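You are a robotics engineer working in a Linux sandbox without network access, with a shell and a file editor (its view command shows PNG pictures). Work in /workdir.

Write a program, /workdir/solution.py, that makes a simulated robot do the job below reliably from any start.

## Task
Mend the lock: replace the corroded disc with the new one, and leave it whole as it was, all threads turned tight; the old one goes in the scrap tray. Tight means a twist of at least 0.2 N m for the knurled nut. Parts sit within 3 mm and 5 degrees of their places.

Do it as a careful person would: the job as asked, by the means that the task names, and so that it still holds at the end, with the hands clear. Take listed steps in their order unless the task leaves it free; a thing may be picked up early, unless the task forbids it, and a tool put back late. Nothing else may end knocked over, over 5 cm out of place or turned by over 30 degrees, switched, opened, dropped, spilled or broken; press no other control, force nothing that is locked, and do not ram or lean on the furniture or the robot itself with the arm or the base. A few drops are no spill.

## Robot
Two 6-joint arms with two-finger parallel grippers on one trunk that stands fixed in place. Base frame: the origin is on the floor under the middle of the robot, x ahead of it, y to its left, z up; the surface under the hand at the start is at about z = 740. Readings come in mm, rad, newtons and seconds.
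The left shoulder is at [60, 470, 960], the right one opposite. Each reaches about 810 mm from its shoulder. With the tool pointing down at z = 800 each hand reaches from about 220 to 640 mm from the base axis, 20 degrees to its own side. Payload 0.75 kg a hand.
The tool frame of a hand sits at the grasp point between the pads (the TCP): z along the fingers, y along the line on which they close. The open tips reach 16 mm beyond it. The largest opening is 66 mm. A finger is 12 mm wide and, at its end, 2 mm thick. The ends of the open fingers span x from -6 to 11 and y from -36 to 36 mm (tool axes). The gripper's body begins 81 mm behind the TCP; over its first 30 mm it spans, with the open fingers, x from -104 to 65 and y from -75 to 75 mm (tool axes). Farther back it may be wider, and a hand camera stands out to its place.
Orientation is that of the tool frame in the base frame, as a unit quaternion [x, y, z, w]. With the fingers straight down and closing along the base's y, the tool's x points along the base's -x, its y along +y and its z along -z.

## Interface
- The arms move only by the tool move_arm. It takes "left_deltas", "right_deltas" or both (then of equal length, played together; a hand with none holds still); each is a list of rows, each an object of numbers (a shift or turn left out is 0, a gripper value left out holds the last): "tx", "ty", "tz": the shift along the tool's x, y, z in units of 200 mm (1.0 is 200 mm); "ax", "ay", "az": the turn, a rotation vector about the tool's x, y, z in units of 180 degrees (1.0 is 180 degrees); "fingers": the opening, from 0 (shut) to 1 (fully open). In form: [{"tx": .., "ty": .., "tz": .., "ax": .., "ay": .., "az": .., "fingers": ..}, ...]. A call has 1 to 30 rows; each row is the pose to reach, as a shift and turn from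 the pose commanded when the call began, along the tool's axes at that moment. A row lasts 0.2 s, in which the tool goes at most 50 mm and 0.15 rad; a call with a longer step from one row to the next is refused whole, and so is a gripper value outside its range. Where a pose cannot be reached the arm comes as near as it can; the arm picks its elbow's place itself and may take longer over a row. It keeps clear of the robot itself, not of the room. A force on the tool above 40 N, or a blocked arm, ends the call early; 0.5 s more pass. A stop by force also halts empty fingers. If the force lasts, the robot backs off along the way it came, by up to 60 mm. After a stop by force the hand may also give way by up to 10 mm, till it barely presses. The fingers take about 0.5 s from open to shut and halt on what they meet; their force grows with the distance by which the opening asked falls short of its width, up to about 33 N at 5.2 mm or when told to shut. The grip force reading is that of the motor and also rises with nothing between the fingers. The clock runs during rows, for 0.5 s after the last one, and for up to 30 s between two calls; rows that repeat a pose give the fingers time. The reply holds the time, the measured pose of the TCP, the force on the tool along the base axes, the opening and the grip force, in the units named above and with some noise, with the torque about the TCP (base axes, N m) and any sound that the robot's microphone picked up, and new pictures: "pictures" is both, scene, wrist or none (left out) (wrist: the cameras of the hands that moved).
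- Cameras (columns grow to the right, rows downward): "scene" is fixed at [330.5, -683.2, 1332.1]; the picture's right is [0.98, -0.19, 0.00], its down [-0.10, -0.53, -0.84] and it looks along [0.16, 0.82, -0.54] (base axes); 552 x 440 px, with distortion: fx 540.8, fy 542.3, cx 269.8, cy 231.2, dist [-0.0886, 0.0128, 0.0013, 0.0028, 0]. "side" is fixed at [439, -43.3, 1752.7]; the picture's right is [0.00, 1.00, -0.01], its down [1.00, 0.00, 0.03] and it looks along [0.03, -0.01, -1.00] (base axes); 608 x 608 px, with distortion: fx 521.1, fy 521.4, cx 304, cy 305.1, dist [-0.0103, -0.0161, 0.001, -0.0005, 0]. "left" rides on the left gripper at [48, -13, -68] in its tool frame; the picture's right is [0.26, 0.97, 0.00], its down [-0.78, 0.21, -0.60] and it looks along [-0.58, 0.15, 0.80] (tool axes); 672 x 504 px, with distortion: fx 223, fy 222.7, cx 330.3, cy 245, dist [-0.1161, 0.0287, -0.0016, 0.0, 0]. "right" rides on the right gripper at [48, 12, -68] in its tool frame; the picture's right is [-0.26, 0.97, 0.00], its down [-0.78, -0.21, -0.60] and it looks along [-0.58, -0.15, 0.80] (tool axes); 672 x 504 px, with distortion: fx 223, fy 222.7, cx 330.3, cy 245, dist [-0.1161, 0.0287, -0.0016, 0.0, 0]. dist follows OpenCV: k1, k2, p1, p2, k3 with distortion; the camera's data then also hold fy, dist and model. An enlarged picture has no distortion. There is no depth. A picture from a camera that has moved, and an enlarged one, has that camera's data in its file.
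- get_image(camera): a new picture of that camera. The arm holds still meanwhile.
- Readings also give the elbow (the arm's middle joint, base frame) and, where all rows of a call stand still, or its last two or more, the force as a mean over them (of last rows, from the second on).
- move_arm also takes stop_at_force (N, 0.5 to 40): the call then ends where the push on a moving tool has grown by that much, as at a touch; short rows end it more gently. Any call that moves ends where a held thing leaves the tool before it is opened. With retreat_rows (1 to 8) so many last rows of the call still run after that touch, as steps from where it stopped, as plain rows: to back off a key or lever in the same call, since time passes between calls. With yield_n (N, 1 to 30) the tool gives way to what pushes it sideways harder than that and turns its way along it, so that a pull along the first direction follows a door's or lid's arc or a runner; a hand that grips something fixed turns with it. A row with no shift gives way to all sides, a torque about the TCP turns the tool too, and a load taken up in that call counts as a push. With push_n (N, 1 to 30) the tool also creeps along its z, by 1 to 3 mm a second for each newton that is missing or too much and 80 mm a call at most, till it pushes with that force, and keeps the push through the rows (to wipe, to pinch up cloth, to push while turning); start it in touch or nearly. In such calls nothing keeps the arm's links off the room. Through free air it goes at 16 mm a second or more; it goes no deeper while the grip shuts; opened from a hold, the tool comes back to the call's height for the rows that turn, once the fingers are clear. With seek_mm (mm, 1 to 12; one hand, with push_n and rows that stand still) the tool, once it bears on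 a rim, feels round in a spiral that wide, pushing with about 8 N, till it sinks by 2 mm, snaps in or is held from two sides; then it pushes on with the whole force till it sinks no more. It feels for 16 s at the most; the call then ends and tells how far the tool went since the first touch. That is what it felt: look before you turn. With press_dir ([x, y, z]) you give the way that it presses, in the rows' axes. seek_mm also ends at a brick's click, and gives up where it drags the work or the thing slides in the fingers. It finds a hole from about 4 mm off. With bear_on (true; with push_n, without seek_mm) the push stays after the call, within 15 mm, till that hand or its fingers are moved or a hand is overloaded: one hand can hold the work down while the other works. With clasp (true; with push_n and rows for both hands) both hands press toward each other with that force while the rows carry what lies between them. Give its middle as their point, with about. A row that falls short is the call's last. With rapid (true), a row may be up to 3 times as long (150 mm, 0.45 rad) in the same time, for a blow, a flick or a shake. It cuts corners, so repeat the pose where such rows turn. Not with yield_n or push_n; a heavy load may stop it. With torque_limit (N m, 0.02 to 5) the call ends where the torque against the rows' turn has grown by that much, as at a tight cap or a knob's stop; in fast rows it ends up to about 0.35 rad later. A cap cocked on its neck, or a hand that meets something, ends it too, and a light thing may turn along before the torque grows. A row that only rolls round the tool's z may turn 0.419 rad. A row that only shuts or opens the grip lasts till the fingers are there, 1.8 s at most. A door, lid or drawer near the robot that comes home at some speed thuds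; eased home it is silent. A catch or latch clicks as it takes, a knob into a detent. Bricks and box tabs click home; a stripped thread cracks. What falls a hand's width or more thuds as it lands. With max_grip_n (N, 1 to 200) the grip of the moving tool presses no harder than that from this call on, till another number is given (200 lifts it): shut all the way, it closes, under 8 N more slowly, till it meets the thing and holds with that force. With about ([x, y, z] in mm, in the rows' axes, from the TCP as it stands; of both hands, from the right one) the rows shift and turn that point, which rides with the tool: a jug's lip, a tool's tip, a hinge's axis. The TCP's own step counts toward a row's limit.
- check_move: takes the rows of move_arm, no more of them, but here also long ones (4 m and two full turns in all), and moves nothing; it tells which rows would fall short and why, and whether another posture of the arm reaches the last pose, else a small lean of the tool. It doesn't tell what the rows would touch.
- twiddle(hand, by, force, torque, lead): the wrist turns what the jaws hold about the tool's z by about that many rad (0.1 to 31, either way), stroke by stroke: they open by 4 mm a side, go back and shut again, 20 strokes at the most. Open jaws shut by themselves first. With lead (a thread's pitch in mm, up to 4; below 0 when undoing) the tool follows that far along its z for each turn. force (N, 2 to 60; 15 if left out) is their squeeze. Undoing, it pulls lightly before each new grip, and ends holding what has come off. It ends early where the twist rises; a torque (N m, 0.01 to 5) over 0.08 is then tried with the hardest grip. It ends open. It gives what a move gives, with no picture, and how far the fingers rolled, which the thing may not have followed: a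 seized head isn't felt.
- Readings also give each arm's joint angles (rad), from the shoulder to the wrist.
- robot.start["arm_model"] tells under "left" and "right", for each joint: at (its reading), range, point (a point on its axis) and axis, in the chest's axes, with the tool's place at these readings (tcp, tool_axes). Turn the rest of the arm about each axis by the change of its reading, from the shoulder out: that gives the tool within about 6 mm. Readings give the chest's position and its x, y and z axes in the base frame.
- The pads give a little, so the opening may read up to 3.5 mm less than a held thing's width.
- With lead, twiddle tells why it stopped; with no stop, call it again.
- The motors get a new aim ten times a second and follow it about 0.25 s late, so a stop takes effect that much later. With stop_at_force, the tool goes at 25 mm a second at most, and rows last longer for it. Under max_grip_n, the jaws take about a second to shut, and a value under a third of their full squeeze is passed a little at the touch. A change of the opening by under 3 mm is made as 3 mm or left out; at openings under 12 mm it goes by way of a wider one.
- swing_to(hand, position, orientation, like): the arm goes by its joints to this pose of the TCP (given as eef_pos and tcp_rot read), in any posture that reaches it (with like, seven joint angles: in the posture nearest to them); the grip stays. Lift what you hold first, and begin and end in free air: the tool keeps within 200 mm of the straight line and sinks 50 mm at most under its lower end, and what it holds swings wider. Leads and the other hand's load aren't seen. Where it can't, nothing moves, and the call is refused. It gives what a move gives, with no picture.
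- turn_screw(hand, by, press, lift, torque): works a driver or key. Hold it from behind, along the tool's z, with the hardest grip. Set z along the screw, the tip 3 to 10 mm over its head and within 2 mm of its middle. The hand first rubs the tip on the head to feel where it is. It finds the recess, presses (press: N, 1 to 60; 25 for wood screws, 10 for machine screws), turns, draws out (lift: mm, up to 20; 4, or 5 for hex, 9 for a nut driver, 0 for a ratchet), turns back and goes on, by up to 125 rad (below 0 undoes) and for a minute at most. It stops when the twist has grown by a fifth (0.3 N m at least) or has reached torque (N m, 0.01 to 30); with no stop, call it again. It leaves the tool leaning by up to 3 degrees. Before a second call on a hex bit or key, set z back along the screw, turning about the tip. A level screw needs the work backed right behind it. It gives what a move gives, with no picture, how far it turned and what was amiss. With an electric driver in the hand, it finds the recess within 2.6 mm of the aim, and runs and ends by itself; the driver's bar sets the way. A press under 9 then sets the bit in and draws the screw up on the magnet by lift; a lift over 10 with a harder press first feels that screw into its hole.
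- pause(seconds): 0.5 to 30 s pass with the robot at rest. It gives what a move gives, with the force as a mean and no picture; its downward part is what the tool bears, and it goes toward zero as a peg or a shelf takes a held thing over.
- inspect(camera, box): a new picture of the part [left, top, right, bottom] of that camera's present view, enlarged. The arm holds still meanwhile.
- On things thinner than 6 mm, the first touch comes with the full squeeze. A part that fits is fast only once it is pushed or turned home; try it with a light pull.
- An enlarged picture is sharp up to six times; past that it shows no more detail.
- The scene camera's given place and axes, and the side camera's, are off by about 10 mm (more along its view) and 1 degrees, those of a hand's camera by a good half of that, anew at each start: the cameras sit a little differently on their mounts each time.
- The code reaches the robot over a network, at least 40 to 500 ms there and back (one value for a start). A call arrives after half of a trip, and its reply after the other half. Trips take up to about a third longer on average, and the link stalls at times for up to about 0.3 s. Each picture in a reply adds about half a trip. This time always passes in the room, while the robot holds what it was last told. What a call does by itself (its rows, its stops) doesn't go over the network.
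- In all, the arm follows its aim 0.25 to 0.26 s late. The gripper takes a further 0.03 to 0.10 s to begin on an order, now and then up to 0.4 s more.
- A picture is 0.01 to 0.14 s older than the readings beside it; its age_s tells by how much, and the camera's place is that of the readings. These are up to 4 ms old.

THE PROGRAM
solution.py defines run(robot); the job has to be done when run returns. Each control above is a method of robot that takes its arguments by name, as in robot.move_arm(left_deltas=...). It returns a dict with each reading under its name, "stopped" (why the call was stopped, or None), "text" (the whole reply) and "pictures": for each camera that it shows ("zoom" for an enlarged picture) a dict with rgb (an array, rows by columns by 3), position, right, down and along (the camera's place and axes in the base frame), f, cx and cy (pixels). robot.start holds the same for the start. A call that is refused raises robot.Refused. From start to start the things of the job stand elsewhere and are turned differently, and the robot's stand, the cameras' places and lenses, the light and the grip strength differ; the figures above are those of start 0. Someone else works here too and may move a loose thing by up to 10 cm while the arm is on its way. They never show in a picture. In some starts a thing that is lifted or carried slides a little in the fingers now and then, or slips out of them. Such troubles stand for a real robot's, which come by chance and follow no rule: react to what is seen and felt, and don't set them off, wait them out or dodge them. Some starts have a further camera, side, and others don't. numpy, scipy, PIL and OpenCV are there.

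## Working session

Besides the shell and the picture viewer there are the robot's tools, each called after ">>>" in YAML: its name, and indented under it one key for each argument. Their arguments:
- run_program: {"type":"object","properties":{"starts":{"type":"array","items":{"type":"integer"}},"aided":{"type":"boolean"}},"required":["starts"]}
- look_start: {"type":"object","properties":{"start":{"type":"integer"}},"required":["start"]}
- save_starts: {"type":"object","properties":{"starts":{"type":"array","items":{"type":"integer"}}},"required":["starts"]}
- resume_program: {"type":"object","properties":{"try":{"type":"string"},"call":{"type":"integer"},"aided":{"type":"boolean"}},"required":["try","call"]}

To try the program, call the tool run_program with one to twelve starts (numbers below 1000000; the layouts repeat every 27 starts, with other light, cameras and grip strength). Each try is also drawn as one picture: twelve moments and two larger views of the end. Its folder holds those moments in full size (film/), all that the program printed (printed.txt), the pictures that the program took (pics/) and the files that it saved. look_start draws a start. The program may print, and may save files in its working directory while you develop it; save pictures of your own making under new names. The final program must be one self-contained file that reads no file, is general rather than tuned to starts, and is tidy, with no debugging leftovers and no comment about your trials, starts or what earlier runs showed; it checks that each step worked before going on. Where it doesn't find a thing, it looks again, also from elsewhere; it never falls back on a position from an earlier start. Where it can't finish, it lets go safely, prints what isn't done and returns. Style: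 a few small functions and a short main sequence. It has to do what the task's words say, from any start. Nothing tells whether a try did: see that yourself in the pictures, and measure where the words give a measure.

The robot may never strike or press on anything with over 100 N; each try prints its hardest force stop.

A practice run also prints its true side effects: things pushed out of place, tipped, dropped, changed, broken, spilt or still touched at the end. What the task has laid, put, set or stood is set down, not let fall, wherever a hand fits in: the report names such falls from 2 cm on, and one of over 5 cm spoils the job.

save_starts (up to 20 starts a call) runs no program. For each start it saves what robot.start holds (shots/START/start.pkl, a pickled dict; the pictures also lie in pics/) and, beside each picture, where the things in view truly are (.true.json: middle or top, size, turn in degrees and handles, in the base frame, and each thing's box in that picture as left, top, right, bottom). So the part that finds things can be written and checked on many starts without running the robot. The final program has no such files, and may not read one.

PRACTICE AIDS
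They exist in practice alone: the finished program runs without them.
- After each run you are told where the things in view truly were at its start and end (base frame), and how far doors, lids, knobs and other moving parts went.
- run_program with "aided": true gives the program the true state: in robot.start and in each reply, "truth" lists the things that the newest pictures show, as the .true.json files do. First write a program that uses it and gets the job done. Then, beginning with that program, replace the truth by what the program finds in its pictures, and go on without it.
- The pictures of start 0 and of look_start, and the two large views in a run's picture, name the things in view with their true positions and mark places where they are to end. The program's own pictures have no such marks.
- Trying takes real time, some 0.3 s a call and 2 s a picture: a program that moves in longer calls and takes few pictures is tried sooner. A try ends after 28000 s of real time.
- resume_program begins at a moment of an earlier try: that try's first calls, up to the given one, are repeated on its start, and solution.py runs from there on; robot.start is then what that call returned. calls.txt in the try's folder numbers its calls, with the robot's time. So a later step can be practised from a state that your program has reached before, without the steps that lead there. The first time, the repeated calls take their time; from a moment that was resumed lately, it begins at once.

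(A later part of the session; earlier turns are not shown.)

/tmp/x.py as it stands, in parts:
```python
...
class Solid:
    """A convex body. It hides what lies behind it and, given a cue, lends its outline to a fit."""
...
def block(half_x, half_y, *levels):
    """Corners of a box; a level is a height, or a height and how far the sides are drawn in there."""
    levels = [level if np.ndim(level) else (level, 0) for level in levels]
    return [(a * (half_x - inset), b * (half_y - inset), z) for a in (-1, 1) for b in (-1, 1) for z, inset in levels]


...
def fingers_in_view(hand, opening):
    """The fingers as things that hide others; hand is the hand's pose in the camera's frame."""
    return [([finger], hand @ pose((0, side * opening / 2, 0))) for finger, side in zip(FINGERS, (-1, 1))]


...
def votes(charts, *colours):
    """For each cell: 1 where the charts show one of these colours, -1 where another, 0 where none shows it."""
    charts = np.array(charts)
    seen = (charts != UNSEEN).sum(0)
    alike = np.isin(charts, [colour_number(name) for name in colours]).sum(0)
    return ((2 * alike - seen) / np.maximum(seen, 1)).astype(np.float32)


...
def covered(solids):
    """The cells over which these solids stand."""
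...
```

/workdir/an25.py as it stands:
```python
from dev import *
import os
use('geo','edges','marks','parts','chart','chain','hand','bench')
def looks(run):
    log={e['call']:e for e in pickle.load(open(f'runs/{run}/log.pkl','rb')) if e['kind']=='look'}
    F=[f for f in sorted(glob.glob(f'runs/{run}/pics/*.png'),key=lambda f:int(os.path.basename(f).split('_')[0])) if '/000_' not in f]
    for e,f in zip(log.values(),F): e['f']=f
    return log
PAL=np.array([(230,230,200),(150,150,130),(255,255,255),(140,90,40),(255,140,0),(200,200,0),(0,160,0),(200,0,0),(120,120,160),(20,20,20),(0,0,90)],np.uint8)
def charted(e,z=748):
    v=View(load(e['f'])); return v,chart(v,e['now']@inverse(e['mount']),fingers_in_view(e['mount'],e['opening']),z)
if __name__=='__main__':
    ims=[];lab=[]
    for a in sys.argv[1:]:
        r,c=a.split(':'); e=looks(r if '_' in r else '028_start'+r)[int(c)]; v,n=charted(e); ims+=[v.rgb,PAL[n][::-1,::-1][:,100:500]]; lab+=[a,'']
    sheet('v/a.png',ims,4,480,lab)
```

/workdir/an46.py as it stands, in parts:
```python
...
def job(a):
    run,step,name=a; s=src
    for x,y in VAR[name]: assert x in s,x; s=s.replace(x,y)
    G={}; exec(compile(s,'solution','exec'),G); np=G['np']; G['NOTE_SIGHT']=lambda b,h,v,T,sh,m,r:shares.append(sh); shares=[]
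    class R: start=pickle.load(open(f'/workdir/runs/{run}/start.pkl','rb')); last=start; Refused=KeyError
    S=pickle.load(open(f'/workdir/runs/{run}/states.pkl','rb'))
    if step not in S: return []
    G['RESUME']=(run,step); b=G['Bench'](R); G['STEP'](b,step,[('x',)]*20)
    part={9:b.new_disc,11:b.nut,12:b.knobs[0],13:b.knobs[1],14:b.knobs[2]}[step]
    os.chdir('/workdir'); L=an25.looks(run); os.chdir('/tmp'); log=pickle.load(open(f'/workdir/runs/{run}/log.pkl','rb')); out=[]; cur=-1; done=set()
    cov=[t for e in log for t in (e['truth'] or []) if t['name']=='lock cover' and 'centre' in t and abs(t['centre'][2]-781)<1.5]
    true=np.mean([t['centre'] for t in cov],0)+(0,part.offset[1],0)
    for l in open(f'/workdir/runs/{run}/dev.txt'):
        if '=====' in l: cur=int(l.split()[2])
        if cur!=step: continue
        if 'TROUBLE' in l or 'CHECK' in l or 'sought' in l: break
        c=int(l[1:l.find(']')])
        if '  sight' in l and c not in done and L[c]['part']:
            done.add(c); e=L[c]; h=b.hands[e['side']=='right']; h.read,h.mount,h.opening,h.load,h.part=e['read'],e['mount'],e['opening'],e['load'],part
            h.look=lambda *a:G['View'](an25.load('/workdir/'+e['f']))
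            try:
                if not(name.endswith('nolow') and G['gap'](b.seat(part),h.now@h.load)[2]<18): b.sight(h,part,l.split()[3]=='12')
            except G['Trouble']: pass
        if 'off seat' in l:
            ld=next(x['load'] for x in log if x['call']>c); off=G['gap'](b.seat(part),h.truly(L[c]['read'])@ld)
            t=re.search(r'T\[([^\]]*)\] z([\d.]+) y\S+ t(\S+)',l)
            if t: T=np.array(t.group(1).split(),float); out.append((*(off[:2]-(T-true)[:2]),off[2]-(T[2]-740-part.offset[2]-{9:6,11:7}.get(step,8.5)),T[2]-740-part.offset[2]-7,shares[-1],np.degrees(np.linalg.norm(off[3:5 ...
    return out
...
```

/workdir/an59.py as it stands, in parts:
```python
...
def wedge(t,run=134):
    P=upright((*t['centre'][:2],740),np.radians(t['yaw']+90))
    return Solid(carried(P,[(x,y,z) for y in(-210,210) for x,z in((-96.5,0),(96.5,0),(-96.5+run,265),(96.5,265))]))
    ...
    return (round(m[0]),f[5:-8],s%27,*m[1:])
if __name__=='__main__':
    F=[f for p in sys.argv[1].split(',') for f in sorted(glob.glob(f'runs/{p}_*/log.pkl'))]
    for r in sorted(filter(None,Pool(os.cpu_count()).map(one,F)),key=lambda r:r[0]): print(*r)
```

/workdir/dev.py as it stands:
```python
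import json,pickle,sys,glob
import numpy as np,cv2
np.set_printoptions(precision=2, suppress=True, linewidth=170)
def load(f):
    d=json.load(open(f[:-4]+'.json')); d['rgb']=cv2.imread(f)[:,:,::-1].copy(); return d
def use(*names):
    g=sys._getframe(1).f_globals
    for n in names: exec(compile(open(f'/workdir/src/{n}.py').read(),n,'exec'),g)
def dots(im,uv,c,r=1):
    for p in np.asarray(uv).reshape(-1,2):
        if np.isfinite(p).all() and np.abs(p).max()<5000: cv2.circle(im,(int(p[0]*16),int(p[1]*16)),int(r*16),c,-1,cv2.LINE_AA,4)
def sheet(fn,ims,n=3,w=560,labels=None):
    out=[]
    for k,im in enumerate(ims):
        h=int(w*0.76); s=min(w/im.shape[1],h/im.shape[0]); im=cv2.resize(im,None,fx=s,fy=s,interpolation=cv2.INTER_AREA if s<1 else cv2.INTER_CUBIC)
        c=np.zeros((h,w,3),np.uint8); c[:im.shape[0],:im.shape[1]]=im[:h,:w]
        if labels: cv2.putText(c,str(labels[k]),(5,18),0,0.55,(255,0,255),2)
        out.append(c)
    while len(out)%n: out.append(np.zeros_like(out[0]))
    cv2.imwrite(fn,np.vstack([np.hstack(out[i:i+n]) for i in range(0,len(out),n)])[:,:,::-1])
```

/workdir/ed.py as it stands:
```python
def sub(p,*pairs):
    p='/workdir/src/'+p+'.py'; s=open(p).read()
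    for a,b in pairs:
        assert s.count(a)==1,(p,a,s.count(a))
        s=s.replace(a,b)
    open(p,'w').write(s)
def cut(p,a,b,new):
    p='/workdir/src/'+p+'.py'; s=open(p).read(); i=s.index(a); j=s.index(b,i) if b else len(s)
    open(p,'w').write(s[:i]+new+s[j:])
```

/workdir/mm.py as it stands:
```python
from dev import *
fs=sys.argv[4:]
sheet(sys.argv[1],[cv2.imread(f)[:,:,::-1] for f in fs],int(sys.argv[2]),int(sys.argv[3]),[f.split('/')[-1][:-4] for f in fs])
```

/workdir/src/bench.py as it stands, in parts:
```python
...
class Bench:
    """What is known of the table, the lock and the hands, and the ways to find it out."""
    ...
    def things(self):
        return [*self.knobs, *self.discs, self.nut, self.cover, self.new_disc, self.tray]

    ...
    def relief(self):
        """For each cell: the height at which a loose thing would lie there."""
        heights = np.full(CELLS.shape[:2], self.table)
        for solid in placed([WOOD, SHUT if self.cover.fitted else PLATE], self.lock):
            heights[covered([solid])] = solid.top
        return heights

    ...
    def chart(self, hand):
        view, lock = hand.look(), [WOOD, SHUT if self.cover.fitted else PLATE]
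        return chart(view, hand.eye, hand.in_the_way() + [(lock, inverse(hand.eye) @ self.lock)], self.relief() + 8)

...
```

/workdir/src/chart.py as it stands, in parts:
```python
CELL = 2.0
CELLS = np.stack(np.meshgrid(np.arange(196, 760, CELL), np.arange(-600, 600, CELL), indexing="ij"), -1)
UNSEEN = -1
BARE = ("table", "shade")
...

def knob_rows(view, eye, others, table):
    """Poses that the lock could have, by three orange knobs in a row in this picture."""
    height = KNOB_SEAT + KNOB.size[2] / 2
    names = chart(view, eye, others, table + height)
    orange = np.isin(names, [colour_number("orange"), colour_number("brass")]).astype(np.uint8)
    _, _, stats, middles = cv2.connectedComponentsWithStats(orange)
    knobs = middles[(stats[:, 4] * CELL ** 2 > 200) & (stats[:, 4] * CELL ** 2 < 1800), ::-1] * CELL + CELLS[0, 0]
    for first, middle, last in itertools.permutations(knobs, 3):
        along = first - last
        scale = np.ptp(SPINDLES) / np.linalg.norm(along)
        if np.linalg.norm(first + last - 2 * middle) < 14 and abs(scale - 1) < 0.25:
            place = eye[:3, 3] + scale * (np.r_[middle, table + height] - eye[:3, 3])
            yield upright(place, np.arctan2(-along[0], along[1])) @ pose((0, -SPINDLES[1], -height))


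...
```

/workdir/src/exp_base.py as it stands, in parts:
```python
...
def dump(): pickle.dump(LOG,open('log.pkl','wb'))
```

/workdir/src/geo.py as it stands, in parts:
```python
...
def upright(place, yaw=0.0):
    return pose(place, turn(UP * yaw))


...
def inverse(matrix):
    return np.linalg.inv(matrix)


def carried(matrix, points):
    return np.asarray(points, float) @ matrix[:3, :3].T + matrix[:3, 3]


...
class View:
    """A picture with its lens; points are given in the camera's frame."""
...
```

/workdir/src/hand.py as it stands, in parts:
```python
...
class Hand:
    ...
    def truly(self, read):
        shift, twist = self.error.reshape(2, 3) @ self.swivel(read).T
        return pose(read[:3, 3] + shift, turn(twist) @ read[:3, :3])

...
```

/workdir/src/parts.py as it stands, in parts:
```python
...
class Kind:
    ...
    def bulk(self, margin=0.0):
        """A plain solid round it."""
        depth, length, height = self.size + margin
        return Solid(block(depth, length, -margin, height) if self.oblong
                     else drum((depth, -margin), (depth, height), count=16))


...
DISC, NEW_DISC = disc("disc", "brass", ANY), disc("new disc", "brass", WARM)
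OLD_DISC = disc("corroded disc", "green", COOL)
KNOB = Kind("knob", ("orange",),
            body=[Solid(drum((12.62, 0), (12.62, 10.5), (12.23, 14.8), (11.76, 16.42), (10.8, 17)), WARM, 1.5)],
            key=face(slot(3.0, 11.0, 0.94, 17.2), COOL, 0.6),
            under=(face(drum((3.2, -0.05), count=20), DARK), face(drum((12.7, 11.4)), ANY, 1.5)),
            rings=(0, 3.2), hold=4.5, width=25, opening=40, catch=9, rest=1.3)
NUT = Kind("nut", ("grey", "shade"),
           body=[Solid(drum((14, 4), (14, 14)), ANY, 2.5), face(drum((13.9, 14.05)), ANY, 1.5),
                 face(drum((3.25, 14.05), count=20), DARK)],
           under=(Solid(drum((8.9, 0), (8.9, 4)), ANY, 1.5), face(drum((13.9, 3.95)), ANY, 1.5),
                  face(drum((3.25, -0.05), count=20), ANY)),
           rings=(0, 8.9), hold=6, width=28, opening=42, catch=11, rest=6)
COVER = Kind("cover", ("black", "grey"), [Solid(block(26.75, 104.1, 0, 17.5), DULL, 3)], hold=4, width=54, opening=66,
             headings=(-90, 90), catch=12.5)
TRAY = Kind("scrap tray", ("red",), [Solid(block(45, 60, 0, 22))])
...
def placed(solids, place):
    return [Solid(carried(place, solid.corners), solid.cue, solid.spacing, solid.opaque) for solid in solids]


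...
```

```bash
cd /workdir && awk '/===== 9/{f=1} f' runs/041_start406/dev.txt | sed -n 1,50p | cut -c1-200; echo ...; awk '/===== 9/{f=1} /===== 10/{f=0} f' runs/041_start406/dev.txt | tail -32 | cut -c1-200; echo; awk '/===== 6/{f=1} /===== 7/{f=0} f' runs/041_start430/dev.txt | cut -c1-200
```

```text
[284] ===== 9 put on the new disc t None real 461
[284] grasp new disc left 0.3 -69.0 0.1
[284] grasp new disc right 2.3 22.0 0.3
[290]   examine new disc up 0.9 [  2.1 -13.2  -5.9] [  0.3   0.2 -19.3] at [ 274.1 -105.2  736.1] -19.3 T[ 277. -110.  746.] z740.0 y-108.0 t0
[290] grasp new disc right 2.3 3.0 0.2
[295]   examine new disc up 0.93 [ 1.5 -0.8  0.9] [0.6 0.3 0.1] at [ 275.6 -106.   737. ] -19.2 T[ 277. -110.  746.] z740.0 y-108.0 t0
[297]   examine new disc up 0.95 [0.5 0.  0.2] [0.6 0.2 0.3] at [ 276.1 -106.1  737.2] -18.9 T[ 277. -110.  746.] z740.0 y-108.0 t0
[298] landed [-0.8 -1.7 -0.6]
[302]   load new disc 0.89 1.0 [ 0.8  0.1 -0. ] [0.3 0.4 0.3] w 26.9
[302] park new disc inf False
[302] park new disc 6.5 (array([ 424. , -132. ,  742.1]), np.float64(19.0))
[305] TAKEN 81
[305] park new disc inf False
[305] park new disc 6.9 (array([ 340. , -156. ,  742.1]), np.float64(19.0))
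[308] TAKEN 12
[308] park new disc inf False
[308] park new disc 7.2 (array([ 280. , -192. ,  742.1]), np.float64(19.0))
[317] set down new disc [-2.1 -2.1 -6.4] [-1.3 -2.3 12.5]
[320] grasp new disc right 1.6 42.0 0.2
[325]   examine new disc up 0.88 [-0.9  1.7 -6.7] [ 0.5 -0.4 -0.6] at [ 277.  -192.5  735.3] 18.5 T[ 279. -196.  746.] z740.0 y-70.0 t0
[327]   examine new disc up 0.93 [ 0.8 -0.1 -0.5] [0.4 0.5 0. ] at [ 277.8 -192.6  735.5] 18.5 T[ 279. -196.  746.] z740.0 y-70.0 t0
[328] landed [-0.9 -2.4 -0.4]
[332]   load new disc 0.88 1.0 [-0.   0.1 -0.6] [ 0.1  0.3 -0.4] w 26.8
[332] park new disc inf False
[332] park new disc 7.3 (array([ 280. , -192. ,  742.1]), np.float64(19.0))
[341] set down new disc [-1.1 -0.7 -6.5] [ 0.5  0.  11.6]
[344] grasp new disc right 1.6 42.0 0.2
[349]   examine new disc up 0.89 [-1.   1.7 -6.6] [ 0.6 -0.2  0.7] at [ 277.9 -191.   735.4] 20.0 T[ 280. -195.  746.] z740.0 y-68.0 t0
[351]   examine new disc up 0.94 [ 0.7 -0.1 -0.9] [ 0.6  0.4 -0.1] at [ 278.6 -191.1  735.2] 20.0 T[ 280. -195.  746.] z740.0 y-68.0 t0
[353] landed [-0.6 -0.8 -0.3]
[357]   load new disc 0.88 1.0 [-0.7 -0.4 -0.6] [ 0.2  0.6 -0.5] w 26.9
[357] park new disc inf False
[357] park new disc 7.3 (array([ 280. , -192. ,  742.1]), np.float64(19.0))
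[366] set down new disc [-2.2 -0.1 -6.7] [-1.3 -0.2 11.7]
[369] grasp new disc right 1.6 42.0 0.2
[374]   examine new disc up 0.87 [-0.6  1.9 -6.6] [ 0.4 -0.7  0.3] at [ 277.2 -190.2  735.4] 19.5 T[ 279. -194.  746.] z740.0 y-69.0 t0
[376]   examine new disc up 0.93 [ 0.4 -0.  -0.6] [0.5 0.3 0.1] at [ 277.5 -190.2  735.5] 19.5 T[ 279. -194.  746.] z740.0 y-69.0 t0
[378] landed [-0.7 -0.6 -0.3]
[382]   load new disc 0.89 1.0 [-0.9 -0.8 -0.5] [-0.2  0.1 -0.3] w 26.8
[382] park new disc inf False
[382] park new disc 7.2 (array([ 280. , -192. ,  742.1]), np.float64(19.0))
[391] set down new disc [-0.8 -1.9 -6.7] [-2.8 -3.9 10. ]
[394] grasp new disc right 1.5 42.0 0.2
[399]   examine new disc up 0.87 [-0.8  1.6 -6.5] [ 0.6 -0.5  0.4] at [ 278.4 -192.3  735.6] 19.6 T[ 281. -196.  746.] z740.0 y-69.0 t0
[401]   examine new disc up 0.94 [ 0.7 -0.  -0.5] [0.5 0.3 0. ] at [ 279.  -192.4  735.5] 19.6 T[ 281. -196.  746.] z740.0 y-69.0 t0
[402] landed [0.4 0.1 0.4]
[406]   load new disc 0.9 1.0 [-0.6 -0.4 -0.4] [ 0.2  0.5 -0.1] w 26.8
[406] park new disc inf False
[406] park new disc 7.2 (array([ 280. , -192. ,  742.1]), np.float64(19.0))
[415] set down new disc [-2.1 -0.5 -6.7] [-1.2 -3.1 11.7]
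...
[751] park new disc 7.3 (array([ 280. , -192. ,  742.1]), np.float64(19.0))
[760] set down new disc [-1.7 -0.9 -6.7] [-0.8 -1.1 12.8]
[763] grasp new disc right 1.6 42.0 0.2
[768]   examine new disc up 0.87 [-0.5  1.7 -6.7] [ 0.6 -0.7  0.3] at [ 277.9 -191.3  735.4] 19.7 T[ 280. -195.  746.] z740.0 y-69.0 t0
[770]   examine new disc up 0.94 [ 0.3  0.  -0.5] [ 0.4  0.4 -0. ] at [ 278.1 -191.3  735.6] 19.7 T[ 280. -195.  746.] z740.0 y-69.0 t0
[772] landed [-0.8 -1.4 -1. ]
[776]   load new disc 0.88 1.0 [-0.6 -0.4 -0.8] [ 0.3  0.6 -0.6] w 26.9
[776] park new disc inf False
[776] park new disc 7.3 (array([ 292. , -180. ,  742.1]), np.float64(19.0))
[785] set down new disc [-0.8 -1.9 -6.7] [-2.7 -1.6  9.6]
[788] grasp new disc right 0.9 86.0 0.1
[793]   examine new disc up 0.94 [ 1.1  0.2 -3.9] [-0.   0.1  0.3] at [ 292.3 -181.8  738.1] 19.3 T[ 293. -184.  746.] z740.0 y-69.0 t0
[795]   examine new disc up 0.95 [ 0.2  0.2 -0.1] [-0.1  0.  -0.1] at [ 292.5 -181.6  738. ] 19.2 T[ 293. -184.  746.] z740.0 y-69.0 t0
[796] landed [ 0.1 -1.   0.1]
[800]   load new disc 0.91 1.0 [-0.2 -1.8 -0.2] [-0.3  0.4 -0.2] w 26.8
[800] park new disc 12.6 (array([376. ,  36. , 742.1]), np.float64(-21.0))
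[807] set down new disc [-1.3 -1.6 -3.1] [-2.3 -4.8  5.1]
[817]   examine new disc up 0.96 [ 5.3 -3.9 -0.2] [-0.2 -0.9  0.4] at [380.   30.5 741.8] -20.6 T[377.  32. 746.] z740.0 y-110.0 t0
[819]   examine new disc up 0.93 [-0.9  0.1  0.1] [-0.3 -0.6 -0.3] at [379.   30.6 741.9] -20.9 T[377.  32. 746.] z740.0 y-110.0 t0
[820] landed [-1.7  1.5 -0.1]
[824]   load new disc 0.89 1.0 [ 0.1  0.5 -0.1] [-0.2 -0.3 -0.8] w 26.8
[827]   sight l 12 0.9 [-1.8 -1.2  0.4] [ 0.2  0.  -0.5]
[830]   sight l 0 0.93 [ 0.8  0.2 -0.1] [-0.   0.   0.1]
[831]   load new disc 0.83 1.0 [-0.  0.  0.] [-0.1 -0.   0.8] w 26.8
[831] off seat [ 1.4  1.3 42.6] [-0.  -0.2  0.9] [ 1.2 -2.1  0.4] T[469. 100. 821.] z815.0 y-90.0 t1
[832] hover [-1.2  0.3 -1.2] [ 1.9 -1.3  1.9] T[467.  98. 807.] z801.0 y-91.0 t1
[843]   sight l 0 0.88 [ 0.9  0.8 -0.1] [-0.2 -0.   0.3]
[844]   load new disc 0.86 1.0 [-0.1  0.1  0.1] [ 0.3  0.  -0.6] w 26.8
[844] off seat [ 0.4 -0.4  0.3] [-0.1  0.1 -0.5] [-0.9  1.1  6.7] T[467.  98. 779.] z773.0 y-90.0 t1
[848]   sight l 0 0.87 [-0.4 -0.3 -0.1] [ 0.  -0.  -0.1]
[849]   examine new disc up 0.94 [ 0.5 -0.5 -0. ] [ 0.1 -0.5  0.1] at [469.2  97.8 775.1] -1.6 T[467.  98. 779.] z773.0 y-90.0 t0
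[849] CHECK new disc True [ 0.5 -0.5 -0. ] -0.5 True

[196] ===== 6 take off the cover t 392.5 real 333
[196] grasp cover left 2.1 -90.0 0.35
[202]   sight l 12 0.97 [-0.2 -1.3  0.2] [-0.8 -0.1 -0.4]
[204]   sight l 0 0.88 [-0.1 -0.1  0.6] [0.2 0.  0.1]
[205]   examine cover up 1.0 [ 0. -0. -0.] [-0.2  0.   0. ] at [467.2  20.7 773.3] -0.4 T[467.  23. 781.] z772.0 y-90.0 t0
[207]   sight l 0 0.93 [0.2 0.1 0.2] [0.1 0.  0.1]
[208] landed [ 0.7 -0.5 -0.7]
[210] !! left t 415.2 [466.5  21.6 774.3] F [ 1.5 -2.8 -5.1] w 53.8 stopped in row 9 (left hand): the force on the tool passed its limit at 48 N (the readings are from after the stop); the commanded p
[210] TROUBLE the left arm was stopped: stopped in row 9 (left hand): the force on the tool passed its limit at 48 N (the readings are from after the stop); the commanded pose is now the measured one 
[216]   sight l 12 0.93 [ 0.1 -0.3 -0.2] [-0.3 -0.  -0.1]
[218]   sight l 0 0.9 [-0.2  0.2 -0.1] [0.1 0.  0. ]
[219]   examine cover up 1.0 [-0.  -0.1  0. ] [-0.2  0.   0. ] at [467.1  20.7 773.3] -0.4 T[467.  23. 781.] z772.0 y-90.0 t0
[221]   sight l 0 0.93 [ 0.1 -0.1  0.3] [ 0.1 -0.   0.1]
[222] landed [-0.6 -0.1 -1.9]
[226]   load cover 0.94 1.0 [-0.   0.6  0.1] [ 0.1  0.2 -0. ] w 53.0
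[226] park cover 4.3 (array([328. , -12. , 741.3]), np.float64(20.0))
[232] set down cover [-1.   0.3  1.7] [-2.7  5.3  4.9]
```

```bash
cd /workdir && grep -E "\] park (knob|nut|cover)" runs/041_start406/dev.txt | cut -c1-120; python3 mm.py v/b.png 2 760 runs/041_start406/film/05*.png runs/041_start406/pics/000_scene.png; python3 - <<'EOF'
import glob,re
for f in sorted(glob.glob('runs/03[67]_*/dev.txt')+glob.glob('runs/04[0-9]_*/dev.txt')):
    s=int(f.split('start')[1].split('/')[0]); t=open(f).read()
    c=re.findall(r'park cover (\S+) \(array\(\[(.*?)\]\), np.float64\((.*?)\)',t)
    d=re.findall(r'park new disc (\S+) (?:\(array\(\[(.*?)\]|False)',t)
    g=re.findall(r'grasp new disc (\S+)',t)
    print(s%27,s,'cover',c[:1],'disc',g[:2],[(a,' '.join(b.split()[:4])) for a,b in d[:3]],len(d))
EOF
```

```text
[37] park knob 1.0 (array([340. , 204. , 742.1]), np.float64(-1.0))
[60] park knob 1.8 (array([316. , 132. , 742.1]), np.float64(-21.0))
[83] park knob 2.8 (array([400. , 240. , 742.1]), np.float64(19.0))
[219] park nut 3.1 (array([ 352. , -228. ,  742.1]), np.float64(59.0))
[246] park cover 4.3 (array([316. ,   0. , 742.1]), np.float64(39.0))
[872] park cover 5.2 (array([316. ,   0. , 742.1]), np.float64(39.0))
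5 302 cover [('4.6', '316. , -36. , 739.8', '20.0')] disc ['left', 'left'] [('4.8', '496. , 384. ,')] 1
6 303 cover [('4.5', '568. , 252. , 742.5', '40.0')] disc ['left'] [] 0
7 304 cover [('4.3', '316., -12., 741.', '19.0')] disc ['left', 'right'] [('9.5', '376., 36., 741.')] 1
8 305 cover [('4.4', '520. , 348. , 738.8', '42.0')] disc ['left', 'left'] [('5.2', '340. , 24. ,')] 1
9 306 cover [('5.0', '316. , 348. , 741.2', '140.0')] disc ['left', 'right'] [('6.8', '340. , -12. ,')] 1
12 309 cover [('4.5', '544. , 264. , 739.3', '39.0')] disc ['left', 'right'] [('3.5', '292. , 84. ,')] 1
14 311 cover [('4.3', '328. , -12. , 741.3', '19.0')] disc ['left', 'right'] [('17.9', '280. , -96. ,'), ('13.4', '280. , -96. ,')] 2
16 313 cover [('4.9', '580. , 240. , 740.5', '40.0')] disc ['left', 'left'] [('3.6', '304. , 300. ,')] 1
19 316 cover [('3.6', '328. ,  36. , 738.3', '20.0')] disc ['left', 'right'] [('16.2', '256. , -24. ,'), ('8.8', '280. , -72. ,')] 2
22 319 cover [] disc [] [] 0
5 329 cover [('4.7', '316. , -36. , 739.2', '21.0')] disc ['left', 'left'] [('5.0', '520. , 360. ,')] 1
16 340 cover [('4.5', '352. ,   0. , 739.6', '-1.0')] disc ['left', 'left'] [('3.3', '304. , 288. ,')] 1
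12 309 cover [('4.4', '544. , 264. , 739.1', '39.0')] disc ['left', 'right'] [('3.5', '292. , 96. ,')] 1
16 313 cover [('4.7', '340. , -12. , 740.4', '-0.0')] disc ['left', 'left'] [('4.4', '544. , 216. ,')] 1
22 319 cover [('4.6', '316. , -36. , 742.2', '22.0')] disc ['left', 'left'] [] 0
0 351 cover [('3.8', '316. ,  24. , 739.1', '40.0')] disc ['left'] [] 0
1 352 cover [('4.1', '316. ,  24. , 740.3', '39.0')] disc ['left', 'right'] [('18.0', '388. , 36. ,')] 1
5 356 cover [('4.6', '316. , -36. , 738.9', '21.0')] disc ['left', 'left'] [('5.7', '604. , 312. ,')] 1
8 359 cover [] disc [] [] 0
12 363 cover [('4.2', '544. , 240. , 739.5', '39.0')] disc ['left', 'right'] [('3.6', '304. , 72. ,')] 1
16 367 cover [('4.5', '352. ,   0. , 740.1', '-1.0')] disc ['left', 'left'] [('3.6', '304. , 300. ,')] 1
19 370 cover [('4.3', '316. ,   0. , 739.3', '40.0')] disc ['left', 'right'] [('11.4', '376. , 48. ,')] 1
22 373 cover [('4.4', '340. ,   0. , 741.6', '-1.0')] disc ['left', 'left'] [('2.8', '328. , 300. ,')] 1
23 374 cover [('4.9', '472. , 480. , 740.7', '80.0')] disc ['left'] [] 0
22 319 cover [('4.7', '316. , 336. , 741.7', '139.0')] disc ['left', 'right'] [('4.3', '472. , 396. ,')] 1
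8 359 cover [('4.4', '316. ,  12. , 739.2', '42.0')] disc ['left', 'left'] [('5.1', '496. , 324. ,')] 1
3 381 cover [('3.9', '328. , 300. , 741.2', '139.0')] disc ['left', 'right'] [('4.2', '292. , 48. ,')] 1
4 382 cover [('4.8', '340. , -24. , 739.5', '19.0')] disc ['left', 'right'] [('12.9', '280. , -60. ,')] 1
6 384 cover [('4.5', '568. , 252. , 741.8', '40.0')] disc ['left'] [] 0
7 385 cover [('4.1', '316. ,   0. , 740.5', '20.0')] disc ['left', 'right'] [('10.2', '376. , 48. ,')] 1
10 388 cover [('5.0', '544. , 372. , 740.8', '41.0')] disc ['left', 'left'] [('3.2', '316. , 288. ,')] 1
12 390 cover [('3.9', '328. ,  12. , 739.7', '19.0')] disc ['left', 'right'] [('10.7', '280. , -96. ,'), ('12.2', '388. , 72. ,'), ('14.3', '280. , -72. ,')] 3
14 392 cover [('4.3', '316. , 288. , 740.7', '139.0')] disc ['left', 'right'] [('4.2', '292. , 48. ,')] 1
15 393 cover [('4.6', '316. , -24. , 739.4', '21.0')] disc ['left', 'right'] [('12.7', '388. , 0. ,')] 1
18 396 cover [('4.4', '316. , -24. , 740.2', '20.0')] disc ['left', 'right'] [('9.6', '376. , 12. ,')] 1
25 403 cover [('4.3', '328. ,   0. , 740.6', '20.0')] disc ['left', 'right'] [('16.8', '388. , 24. ,')] 1
1 406 cover [('4.3', '316. ,   0. , 742.1', '39.0')] disc ['left', 'right'] [('inf', ''), ('6.5', '424. , -132. ,'), ('inf', '')] 45
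5 410 cover [('4.7', '316., -36., 740.', '20.0')] disc ['left', 'left'] [('5.7', '604., 300., 740.')] 1
6 411 cover [('4.6', '568. , 252. , 742.3', '40.0')] disc ['left'] [] 0
8 413 cover [('4.6', '568. , 336. , 739.3', '82.0')] disc ['left', 'left'] [('5.1', '340. , 36. ,')] 1
9 414 cover [('5.0', '316. , 336. , 740.9', '-20.0')] disc ['left', 'right'] [('7.7', '340. , -24. ,')] 1
11 416 cover [('4.6', '316. , -24. , 738.8', '20.0')] disc ['left', 'right'] [('13.9', '376. , 12. ,'), ('13.3', '376. , 12. ,')] 2
12 417 cover [('4.3', '544. , 252. , 739.2', '39.0')] disc ['left', 'right'] [('3.4', '292. , 108. ,')] 1
16 421 cover [('4.6', '340. ,   0. , 740.1', '-1.0')] disc ['left', 'left'] [('3.7', '292. , 300. ,')] 1
19 424 cover [('3.7', '328. ,  36. , 739.2', '19.0')] disc ['left', 'right'] [('14.1', '388. , 72. ,'), ('17.2', '376. , 96. ,')] 2
22 427 cover [('4.4', '340. ,   0. , 741.5', '-1.0')] disc ['left', 'right'] [('2.4', '328. , 300. ,')] 1
23 428 cover [('4.8', '460. , 480. , 742.5', '101.0')] disc ['left'] [] 0
25 430 cover [('4.3', '328. , -12. , 741.3', '20.0')] disc ['left', 'right'] [('14.6', '388. , 12. ,')] 1
```

View /workdir/v/b.png

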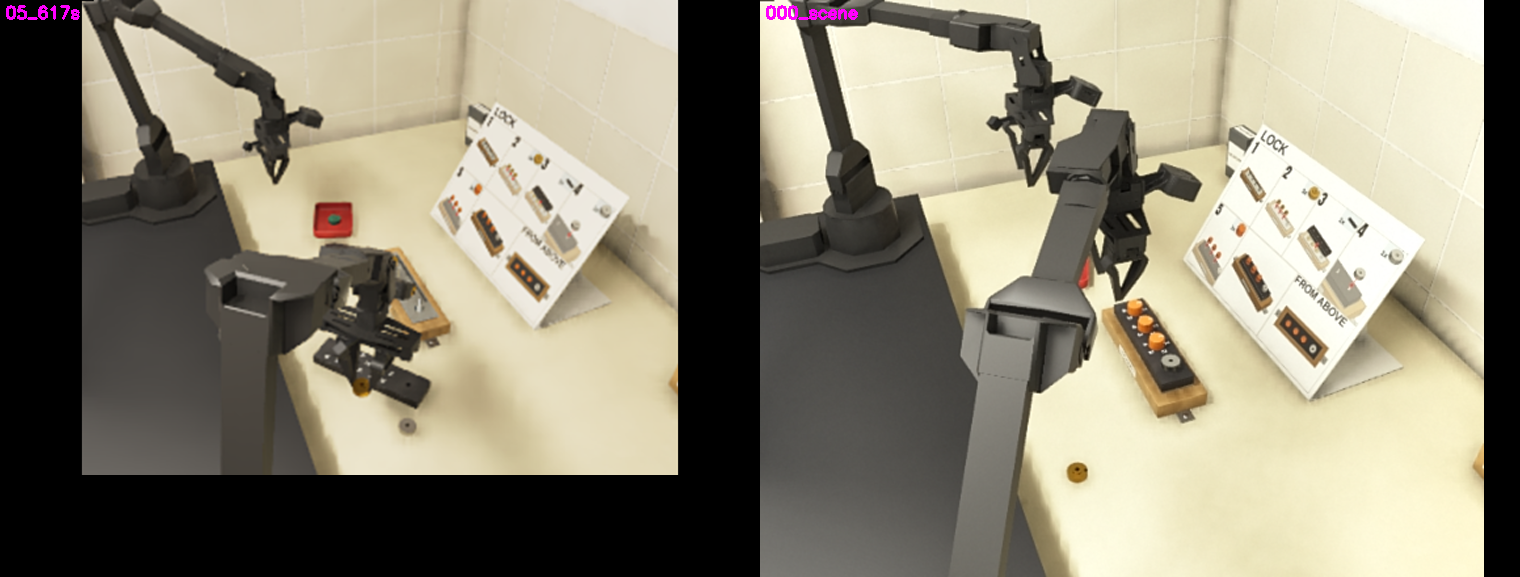

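```bash
cd /workdir && cat dev.py; cat > an60.py <<'EOF'
from an25 import *
from an59 import wedge
class Fake:
    def __init__(s,start): s.start=start
def bench_at(run,step):
    b=Bench(Fake(pickle.load(open(f'runs/{run}/start.pkl','rb')))); s=pickle.load(open(f'runs/{run}/states.pkl','rb'))[step]; T=b.things()
    K={k.name:k for k in (DISC,NEW_DISC,OLD_DISC,KNOB,NUT,COVER,TRAY)}
    b.lock,b.table,b.bare=s['lock'],s['table'],s['bare'][-len(CELLS):]; b.old_disc=None if s['old'] is None else T[s['old']]
    for t,d in zip(T,s['things']):
        t.__dict__.update(d); t.kind=K[d['kind']]; t.fitting=d['fitting'] and (b.hands[d['fitting'][0]],d['fitting'][1])
    for h,d in zip(b.hands,s['hands']): h.__dict__.update(d)
    return b,s
def survey_charts(run):
    b,s=bench_at(run,2); L=looks(run); C=[]
    for c,e in L.items():
        if c<=s['calls'] and 'zoom' not in e['f']:
            h=b.hands[e['side']=='right']
            C.append(chart(View(load(e['f'])),h.truly(e['read'])@inverse(h.mount),fingers_in_view(h.mount,66),b.relief()+8))
    t=[t for e in L.values() for t in (e['truth'] or []) if 'leaflet' in t['name']]
    return C,t[0] if t else None,b.table
if __name__=='__main__':
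    D={}
    for r in [r[5:] for p in ('033','036','037','040','041') for r in sorted(glob.glob(f'runs/{p}_*'))]:
        try: C,t,z=survey_charts(r); D[r]=(np.array(C,np.int8),t,z)
        except Exception as e: print(r,repr(e))
    pickle.dump(D,open('/tmp/charts.pkl','wb'))
    ims=[];lab=[]
    for r,(C,t,z) in list(D.items())[-36:]:
        im=np.zeros(CELLS.shape[:2]+(3,),np.uint8); im[votes(C,*BARE)>0]=(120,120,60); im[votes(C,'paper')>0]=255; im[(C==UNSEEN).all(0)]=(0,0,90)
        if t: cv2.polylines(im,[cv2.convexHull(((wedge(t).corners[:,:2]-CELLS[0,0])[:,::-1]/CELL).astype(np.int32))],True,(255,0,0),1)
        ims.append(im[::-1,::-1].copy()); lab.append(r[9:])
    sheet('v/a.png',ims,4,480,lab)
EOF
time python3 an60.py
```

```text
import json,pickle,sys,glob
import numpy as np,cv2
np.set_printoptions(precision=2, suppress=True, linewidth=170)
def load(f):
    d=json.load(open(f[:-4]+'.json')); d['rgb']=cv2.imread(f)[:,:,::-1].copy(); return d
def use(*names):
    g=sys._getframe(1).f_globals
    for n in names: exec(compile(open(f'/workdir/src/{n}.py').read(),n,'exec'),g)
def dots(im,uv,c,r=1):
    for p in np.asarray(uv).reshape(-1,2):
        if np.isfinite(p).all() and np.abs(p).max()<5000: cv2.circle(im,(int(p[0]*16),int(p[1]*16)),int(r*16),c,-1,cv2.LINE_AA,4)
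def sheet(fn,ims,n=3,w=560,labels=None):
    out=[]
    for k,im in enumerate(ims):
        h=int(w*0.76); s=min(w/im.shape[1],h/im.shape[0]); im=cv2.resize(im,None,fx=s,fy=s,interpolation=cv2.INTER_AREA if s<1 else cv2.INTER_CUBIC)
        c=np.zeros((h,w,3),np.uint8); c[:im.shape[0],:im.shape[1]]=im[:h,:w]
        if labels: cv2.putText(c,str(labels[k]),(5,18),0,0.55,(255,0,255),2)
        out.append(c)
    while len(out)%n: out.append(np.zeros_like(out[0]))
    cv2.imwrite(fn,np.vstack([np.hstack(out[i:i+n]) for i in range(0,len(out),n)])[:,:,::-1])
037_start359 KeyError(2)
real	0m32.702s
user	0m57.263s
sys	0m2.250s
```

View /workdir/v/a.png

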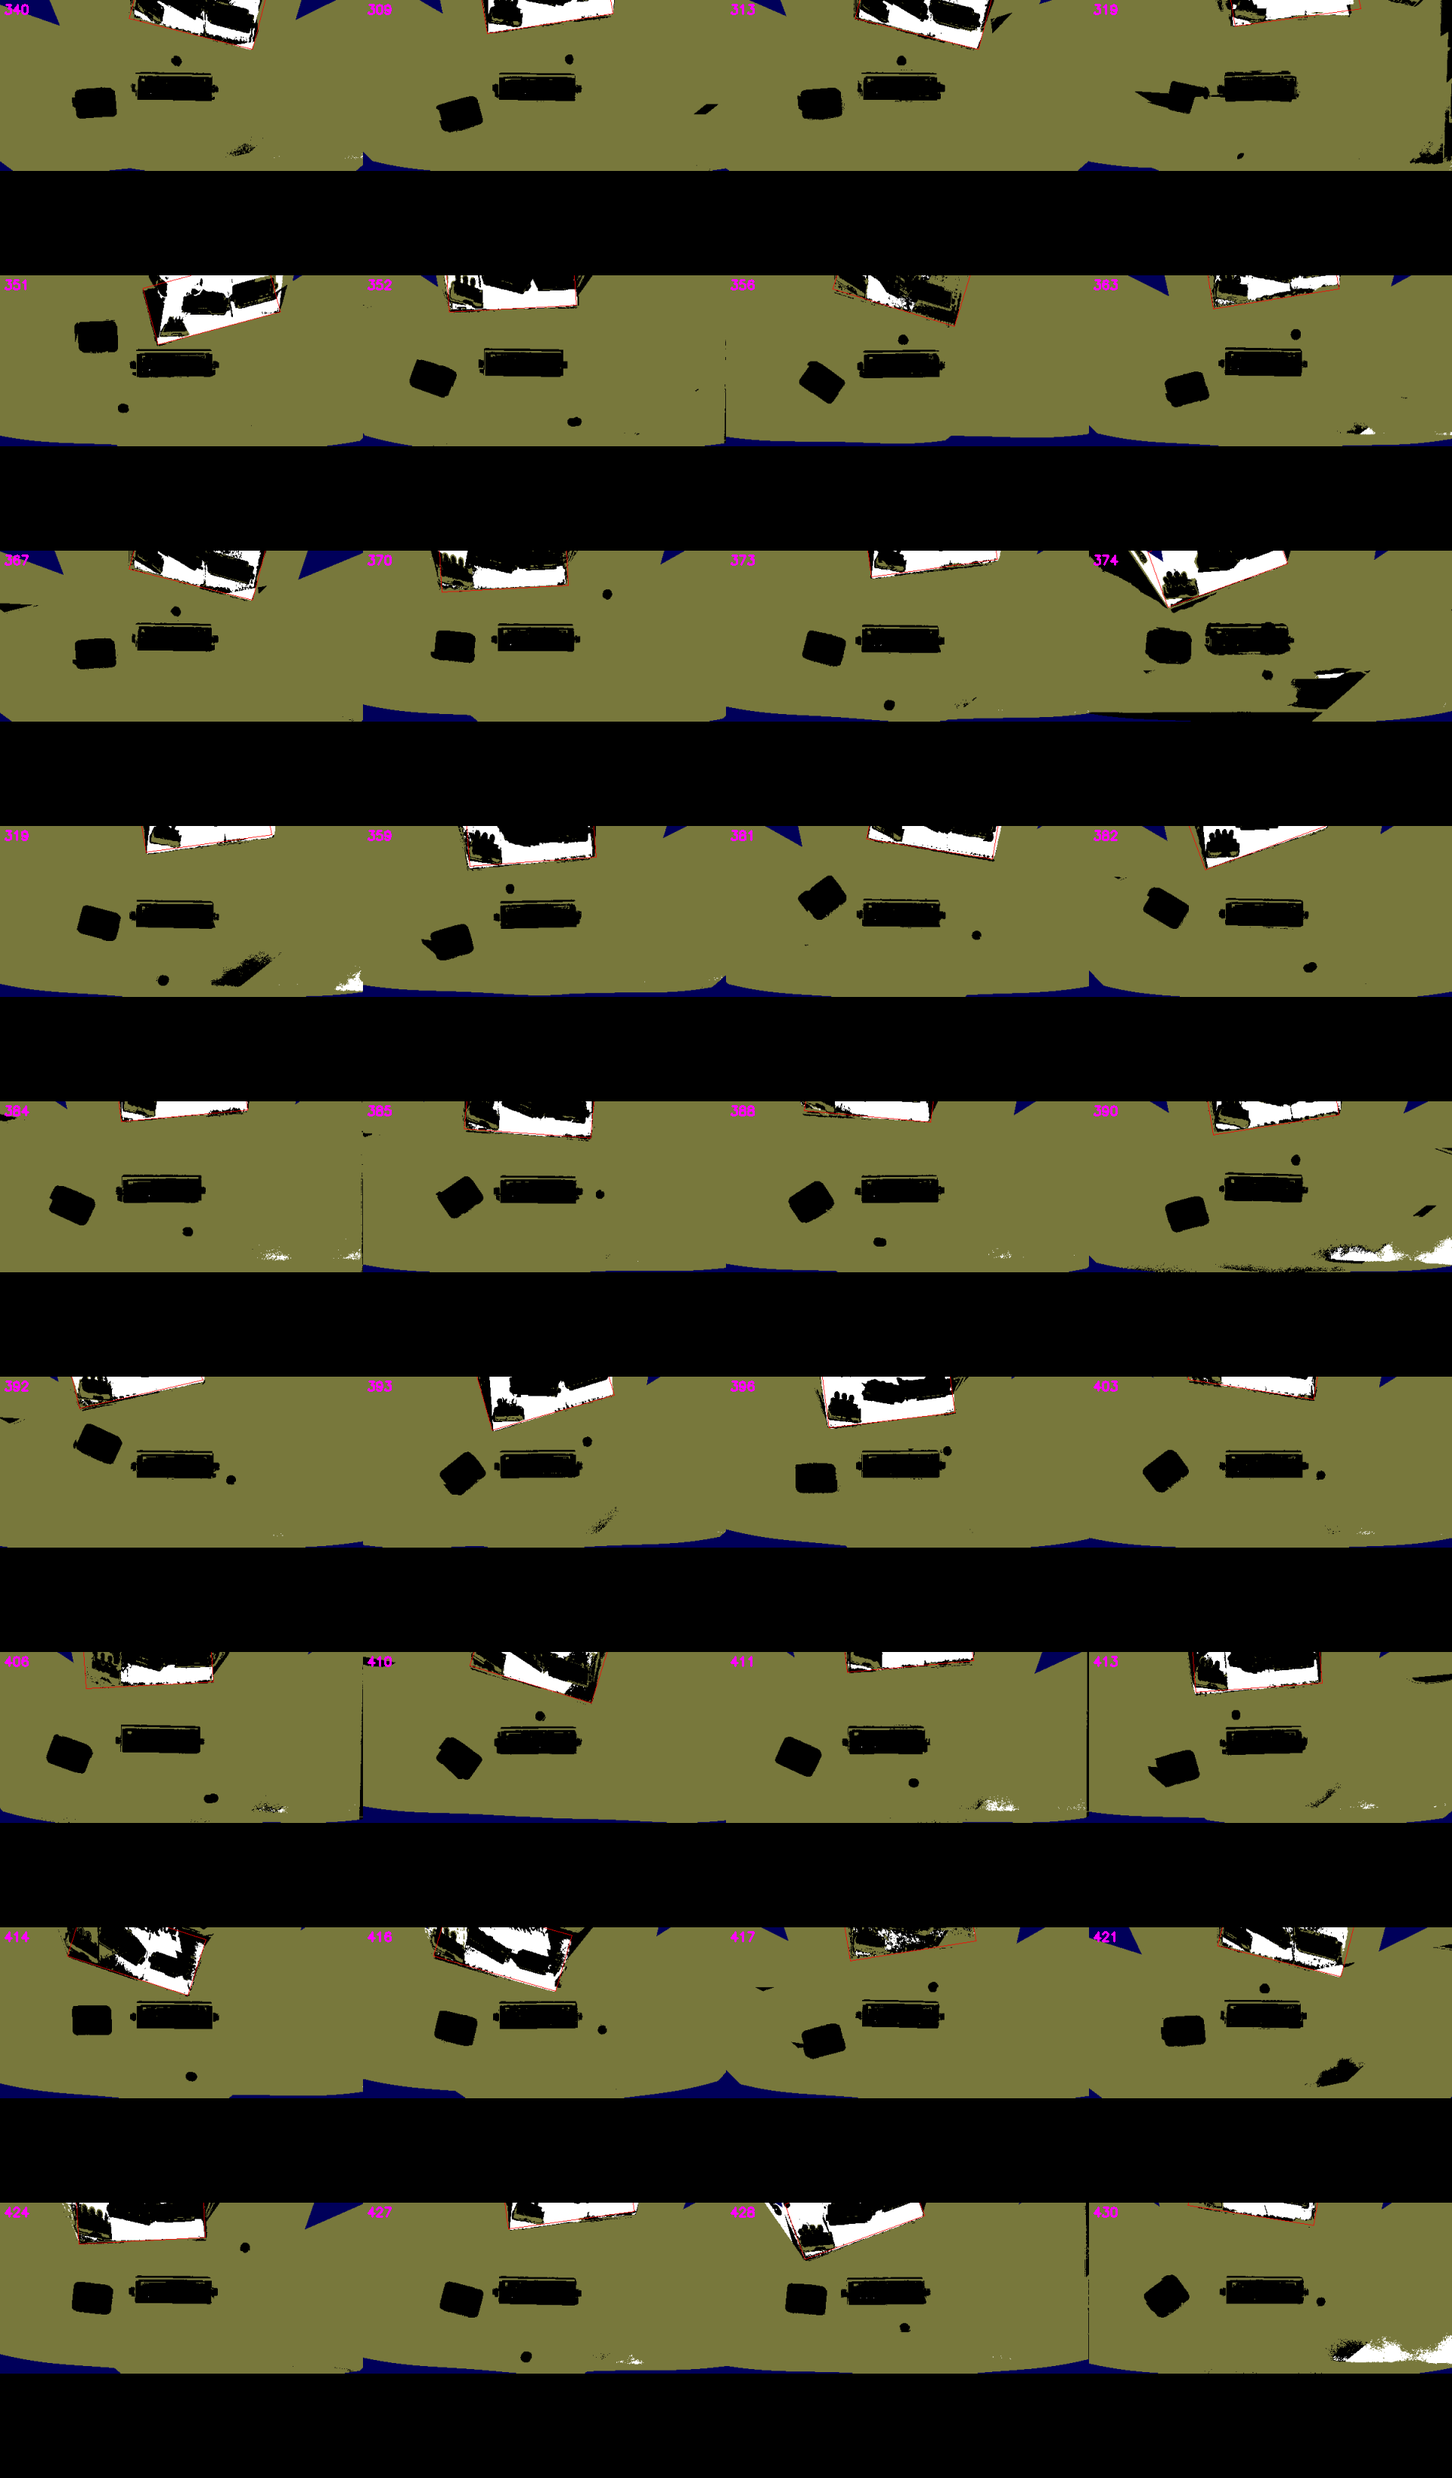

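```bash
cd /workdir && cat > /tmp/e.py <<'EOF'
from ed import *
sub('chart',('''def knob_rows(''','''def leaflet(charts, known, table):
    """A solid round the leaflet that leans back behind the lock: it is the largest unknown thing at the far side."""
    unknown = (votes(charts, *BARE) < 0.4) & (np.array(charts) != UNSEEN).any(0) & ~covered(known)
    unknown = cv2.morphologyEx(unknown.astype(np.uint8), cv2.MORPH_OPEN, np.ones((3, 3), np.uint8))
    _, patches = cv2.connectedComponents(cv2.morphologyEx(unknown, cv2.MORPH_CLOSE, np.ones((7, 7), np.uint8)))
    patch = max(set(patches[-1]) - {0}, key=lambda patch: (patches == patch).sum(), default=-1)
    if (patches == patch).sum() < 500:
        return []
    foot = cv2.convexHull(CELLS[patches == patch].astype(np.float32))[:, 0]
    return [Solid([(x + back, y, table + up) for x, y in foot for back, up in ((0, 0), (135, 265), (300, 0))])]


def knob_rows('''))
EOF
PYTHONPATH=. python3 /tmp/e.py && cat > an61.py <<'EOF'
from an60 import *
D=pickle.load(open('/tmp/charts.pkl','rb')); ims=[];lab=[]
for r,(C,t,z) in D.items():
    b,s=bench_at(r,2)
    known=placed([Solid(block(56,160,0,1))],b.lock)+[placed([k.kind.bulk(12)],k.place)[0] for k in (b.tray,b.new_disc)]
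    S=leaflet(C,known,z); W=wedge(t)
    if not S: print(r,'none',t['centre']); continue
    S=S[0]
    P=upright((*t['centre'][:2],740),np.radians(t['yaw']+90))
    face_=carried(P,[(-96.5+h*134/265,y,h) for h in (5,130) for y in np.linspace(-210,210,15)]); face_=face_[face_[:,0]<740]
    under=(face_@S.planes[:,:3].T+S.planes[:,3]).max(1).max()
    pts=S.corners[np.abs(S.corners[:,2]-z)<1]; pts=pts[pts[:,0]<min(700,S.corners[:,0].min()+250)]
    over=(np.c_[pts[:,:2],np.full(len(pts),741)]@W.planes[:,:3].T+W.planes[:,3]).max(1).max() if len(pts) else 0
    front=(np.c_[pts[:,:2],np.full(len(pts),741)]@inverse(P)[:3,:3].T+inverse(P)[:3,3])[:,0].min()+96.5 if len(pts) else 0
    print(r,int(r[9:])%27,'missed',round(under),'extra',round(over),'front',round(front),'minx',round(S.corners[:,0].min()),round(W.corners[:,0].min()))
EOF
python3 an61.py | awk '{print}' | column -c 200
```

```text
bash: column: command not found
```

```bash
cd /workdir && python3 an61.py | sed 's/_start/ /' | paste - - 
```

```text
033 248 5 missed 16 extra 9 front -10 minx 590 591	033 249 6 missed 5 extra 8 front -9 minx 688 694
033 250 7 missed 9 extra 8 front -8 minx 632 639	033 251 8 missed 16 extra 10 front -10 minx 618 627
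033 252 9 missed 26 extra 12 front -6 minx 532 534	033 253 10 missed 3 extra 2 front -1 minx 694 692
033 255 12 missed 18 extra 2 front -2 minx 656 650	033 256 13 missed 16 extra 5 front -5 minx 638 638
033 257 14 missed 19 extra 10 front -11 minx 650 655	033 259 16 missed 14 extra 18 front -4 minx 598 597
033 262 19 missed 5 extra 9 front -5 minx 622 624	033 265 22 missed 14 extra 5 front -5 minx 672 672
036 302 5 missed 12 extra 24 front -14 minx 592 591	036 303 6 missed 2 extra 10 front -11 minx 688 694
036 304 7 missed 11 extra 7 front -8 minx 634 639	036 305 8 missed 8 extra 10 front -11 minx 618 627
036 306 9 missed 32 extra 6 front -7 minx 538 535	036 309 12 missed 11 extra 10 front -11 minx 648 650
036 311 14 missed 29 extra 11 front -12 minx 650 655	036 313 16 missed 11 extra 10 front -10 minx 590 597
036 316 19 missed 6 extra 9 front -9 minx 618 624	036 319 22 missed 11 extra 10 front -10 minx 666 672
036 329 5 missed 15 extra 14 front -16 minx 588 591	036 340 16 missed 19 extra 18 front -5 minx 594 597
037 309 12 missed 13 extra 11 front -12 minx 652 650	037 313 16 missed 10 extra 11 front -12 minx 590 597
037 319 22 missed 18 extra 8 front -1 minx 672 672	037 351 0 missed 9 extra 27 front -11 minx 524 530
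037 352 1 missed 11 extra 9 front -10 minx 638 639	037 356 5 missed 38 extra 4 front -4 minx 598 591
037 363 12 missed 49 extra 0 front 0 minx 674 650	037 367 16 missed 19 extra 31 front -9 minx 590 597
037 370 19 missed 15 extra 9 front 1 minx 632 624	037 373 22 missed 7 extra 8 front -8 minx 668 672
037 374 23 missed 7 extra 160 front -27 minx 554 573	040 319 22 missed 10 extra 10 front -11 minx 668 672
040 359 8 missed 6 extra 11 front -11 minx 618 627	040 381 3 missed 9 extra 10 front -9 minx 644 652
040 382 4 missed 26 extra 4 front -4 minx 622 614	040 384 6 missed 5 extra 3 front -3 minx 692 694
040 385 7 missed 9 extra 10 front -10 minx 634 639	040 388 10 missed 10 extra 4 front -4 minx 694 692
040 390 12 missed 25 extra 2 front -1 minx 660 650	040 392 14 missed 26 extra 12 front -12 minx 654 655
040 393 15 missed 19 extra 6 front -6 minx 580 582	040 396 18 missed 6 extra 18 front -6 minx 588 591
040 403 25 missed 1 extra 8 front -8 minx 686 685	041 406 1 missed 64 extra 6 front -6 minx 648 639
041 410 5 missed 16 extra 4 front -4 minx 594 591	041 411 6 missed 7 extra 7 front -7 minx 690 694
041 413 8 missed 7 extra 11 front -12 minx 616 627	041 414 9 missed 12 extra 12 front -6 minx 530 535
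041 416 11 missed 6 extra 12 front -9 minx 548 548	041 417 12 missed 82 extra 1 front -1 minx 660 650
041 421 16 missed 17 extra 28 front -4 minx 596 597	041 424 19 missed 6 extra 11 front -12 minx 622 624
041 427 22 missed 12 extra 14 front -15 minx 668 672	041 428 23 missed 16 extra 11 front -12 minx 564 573
041 430 25 missed 18 extra 1 front -1 minx 696 685	
```

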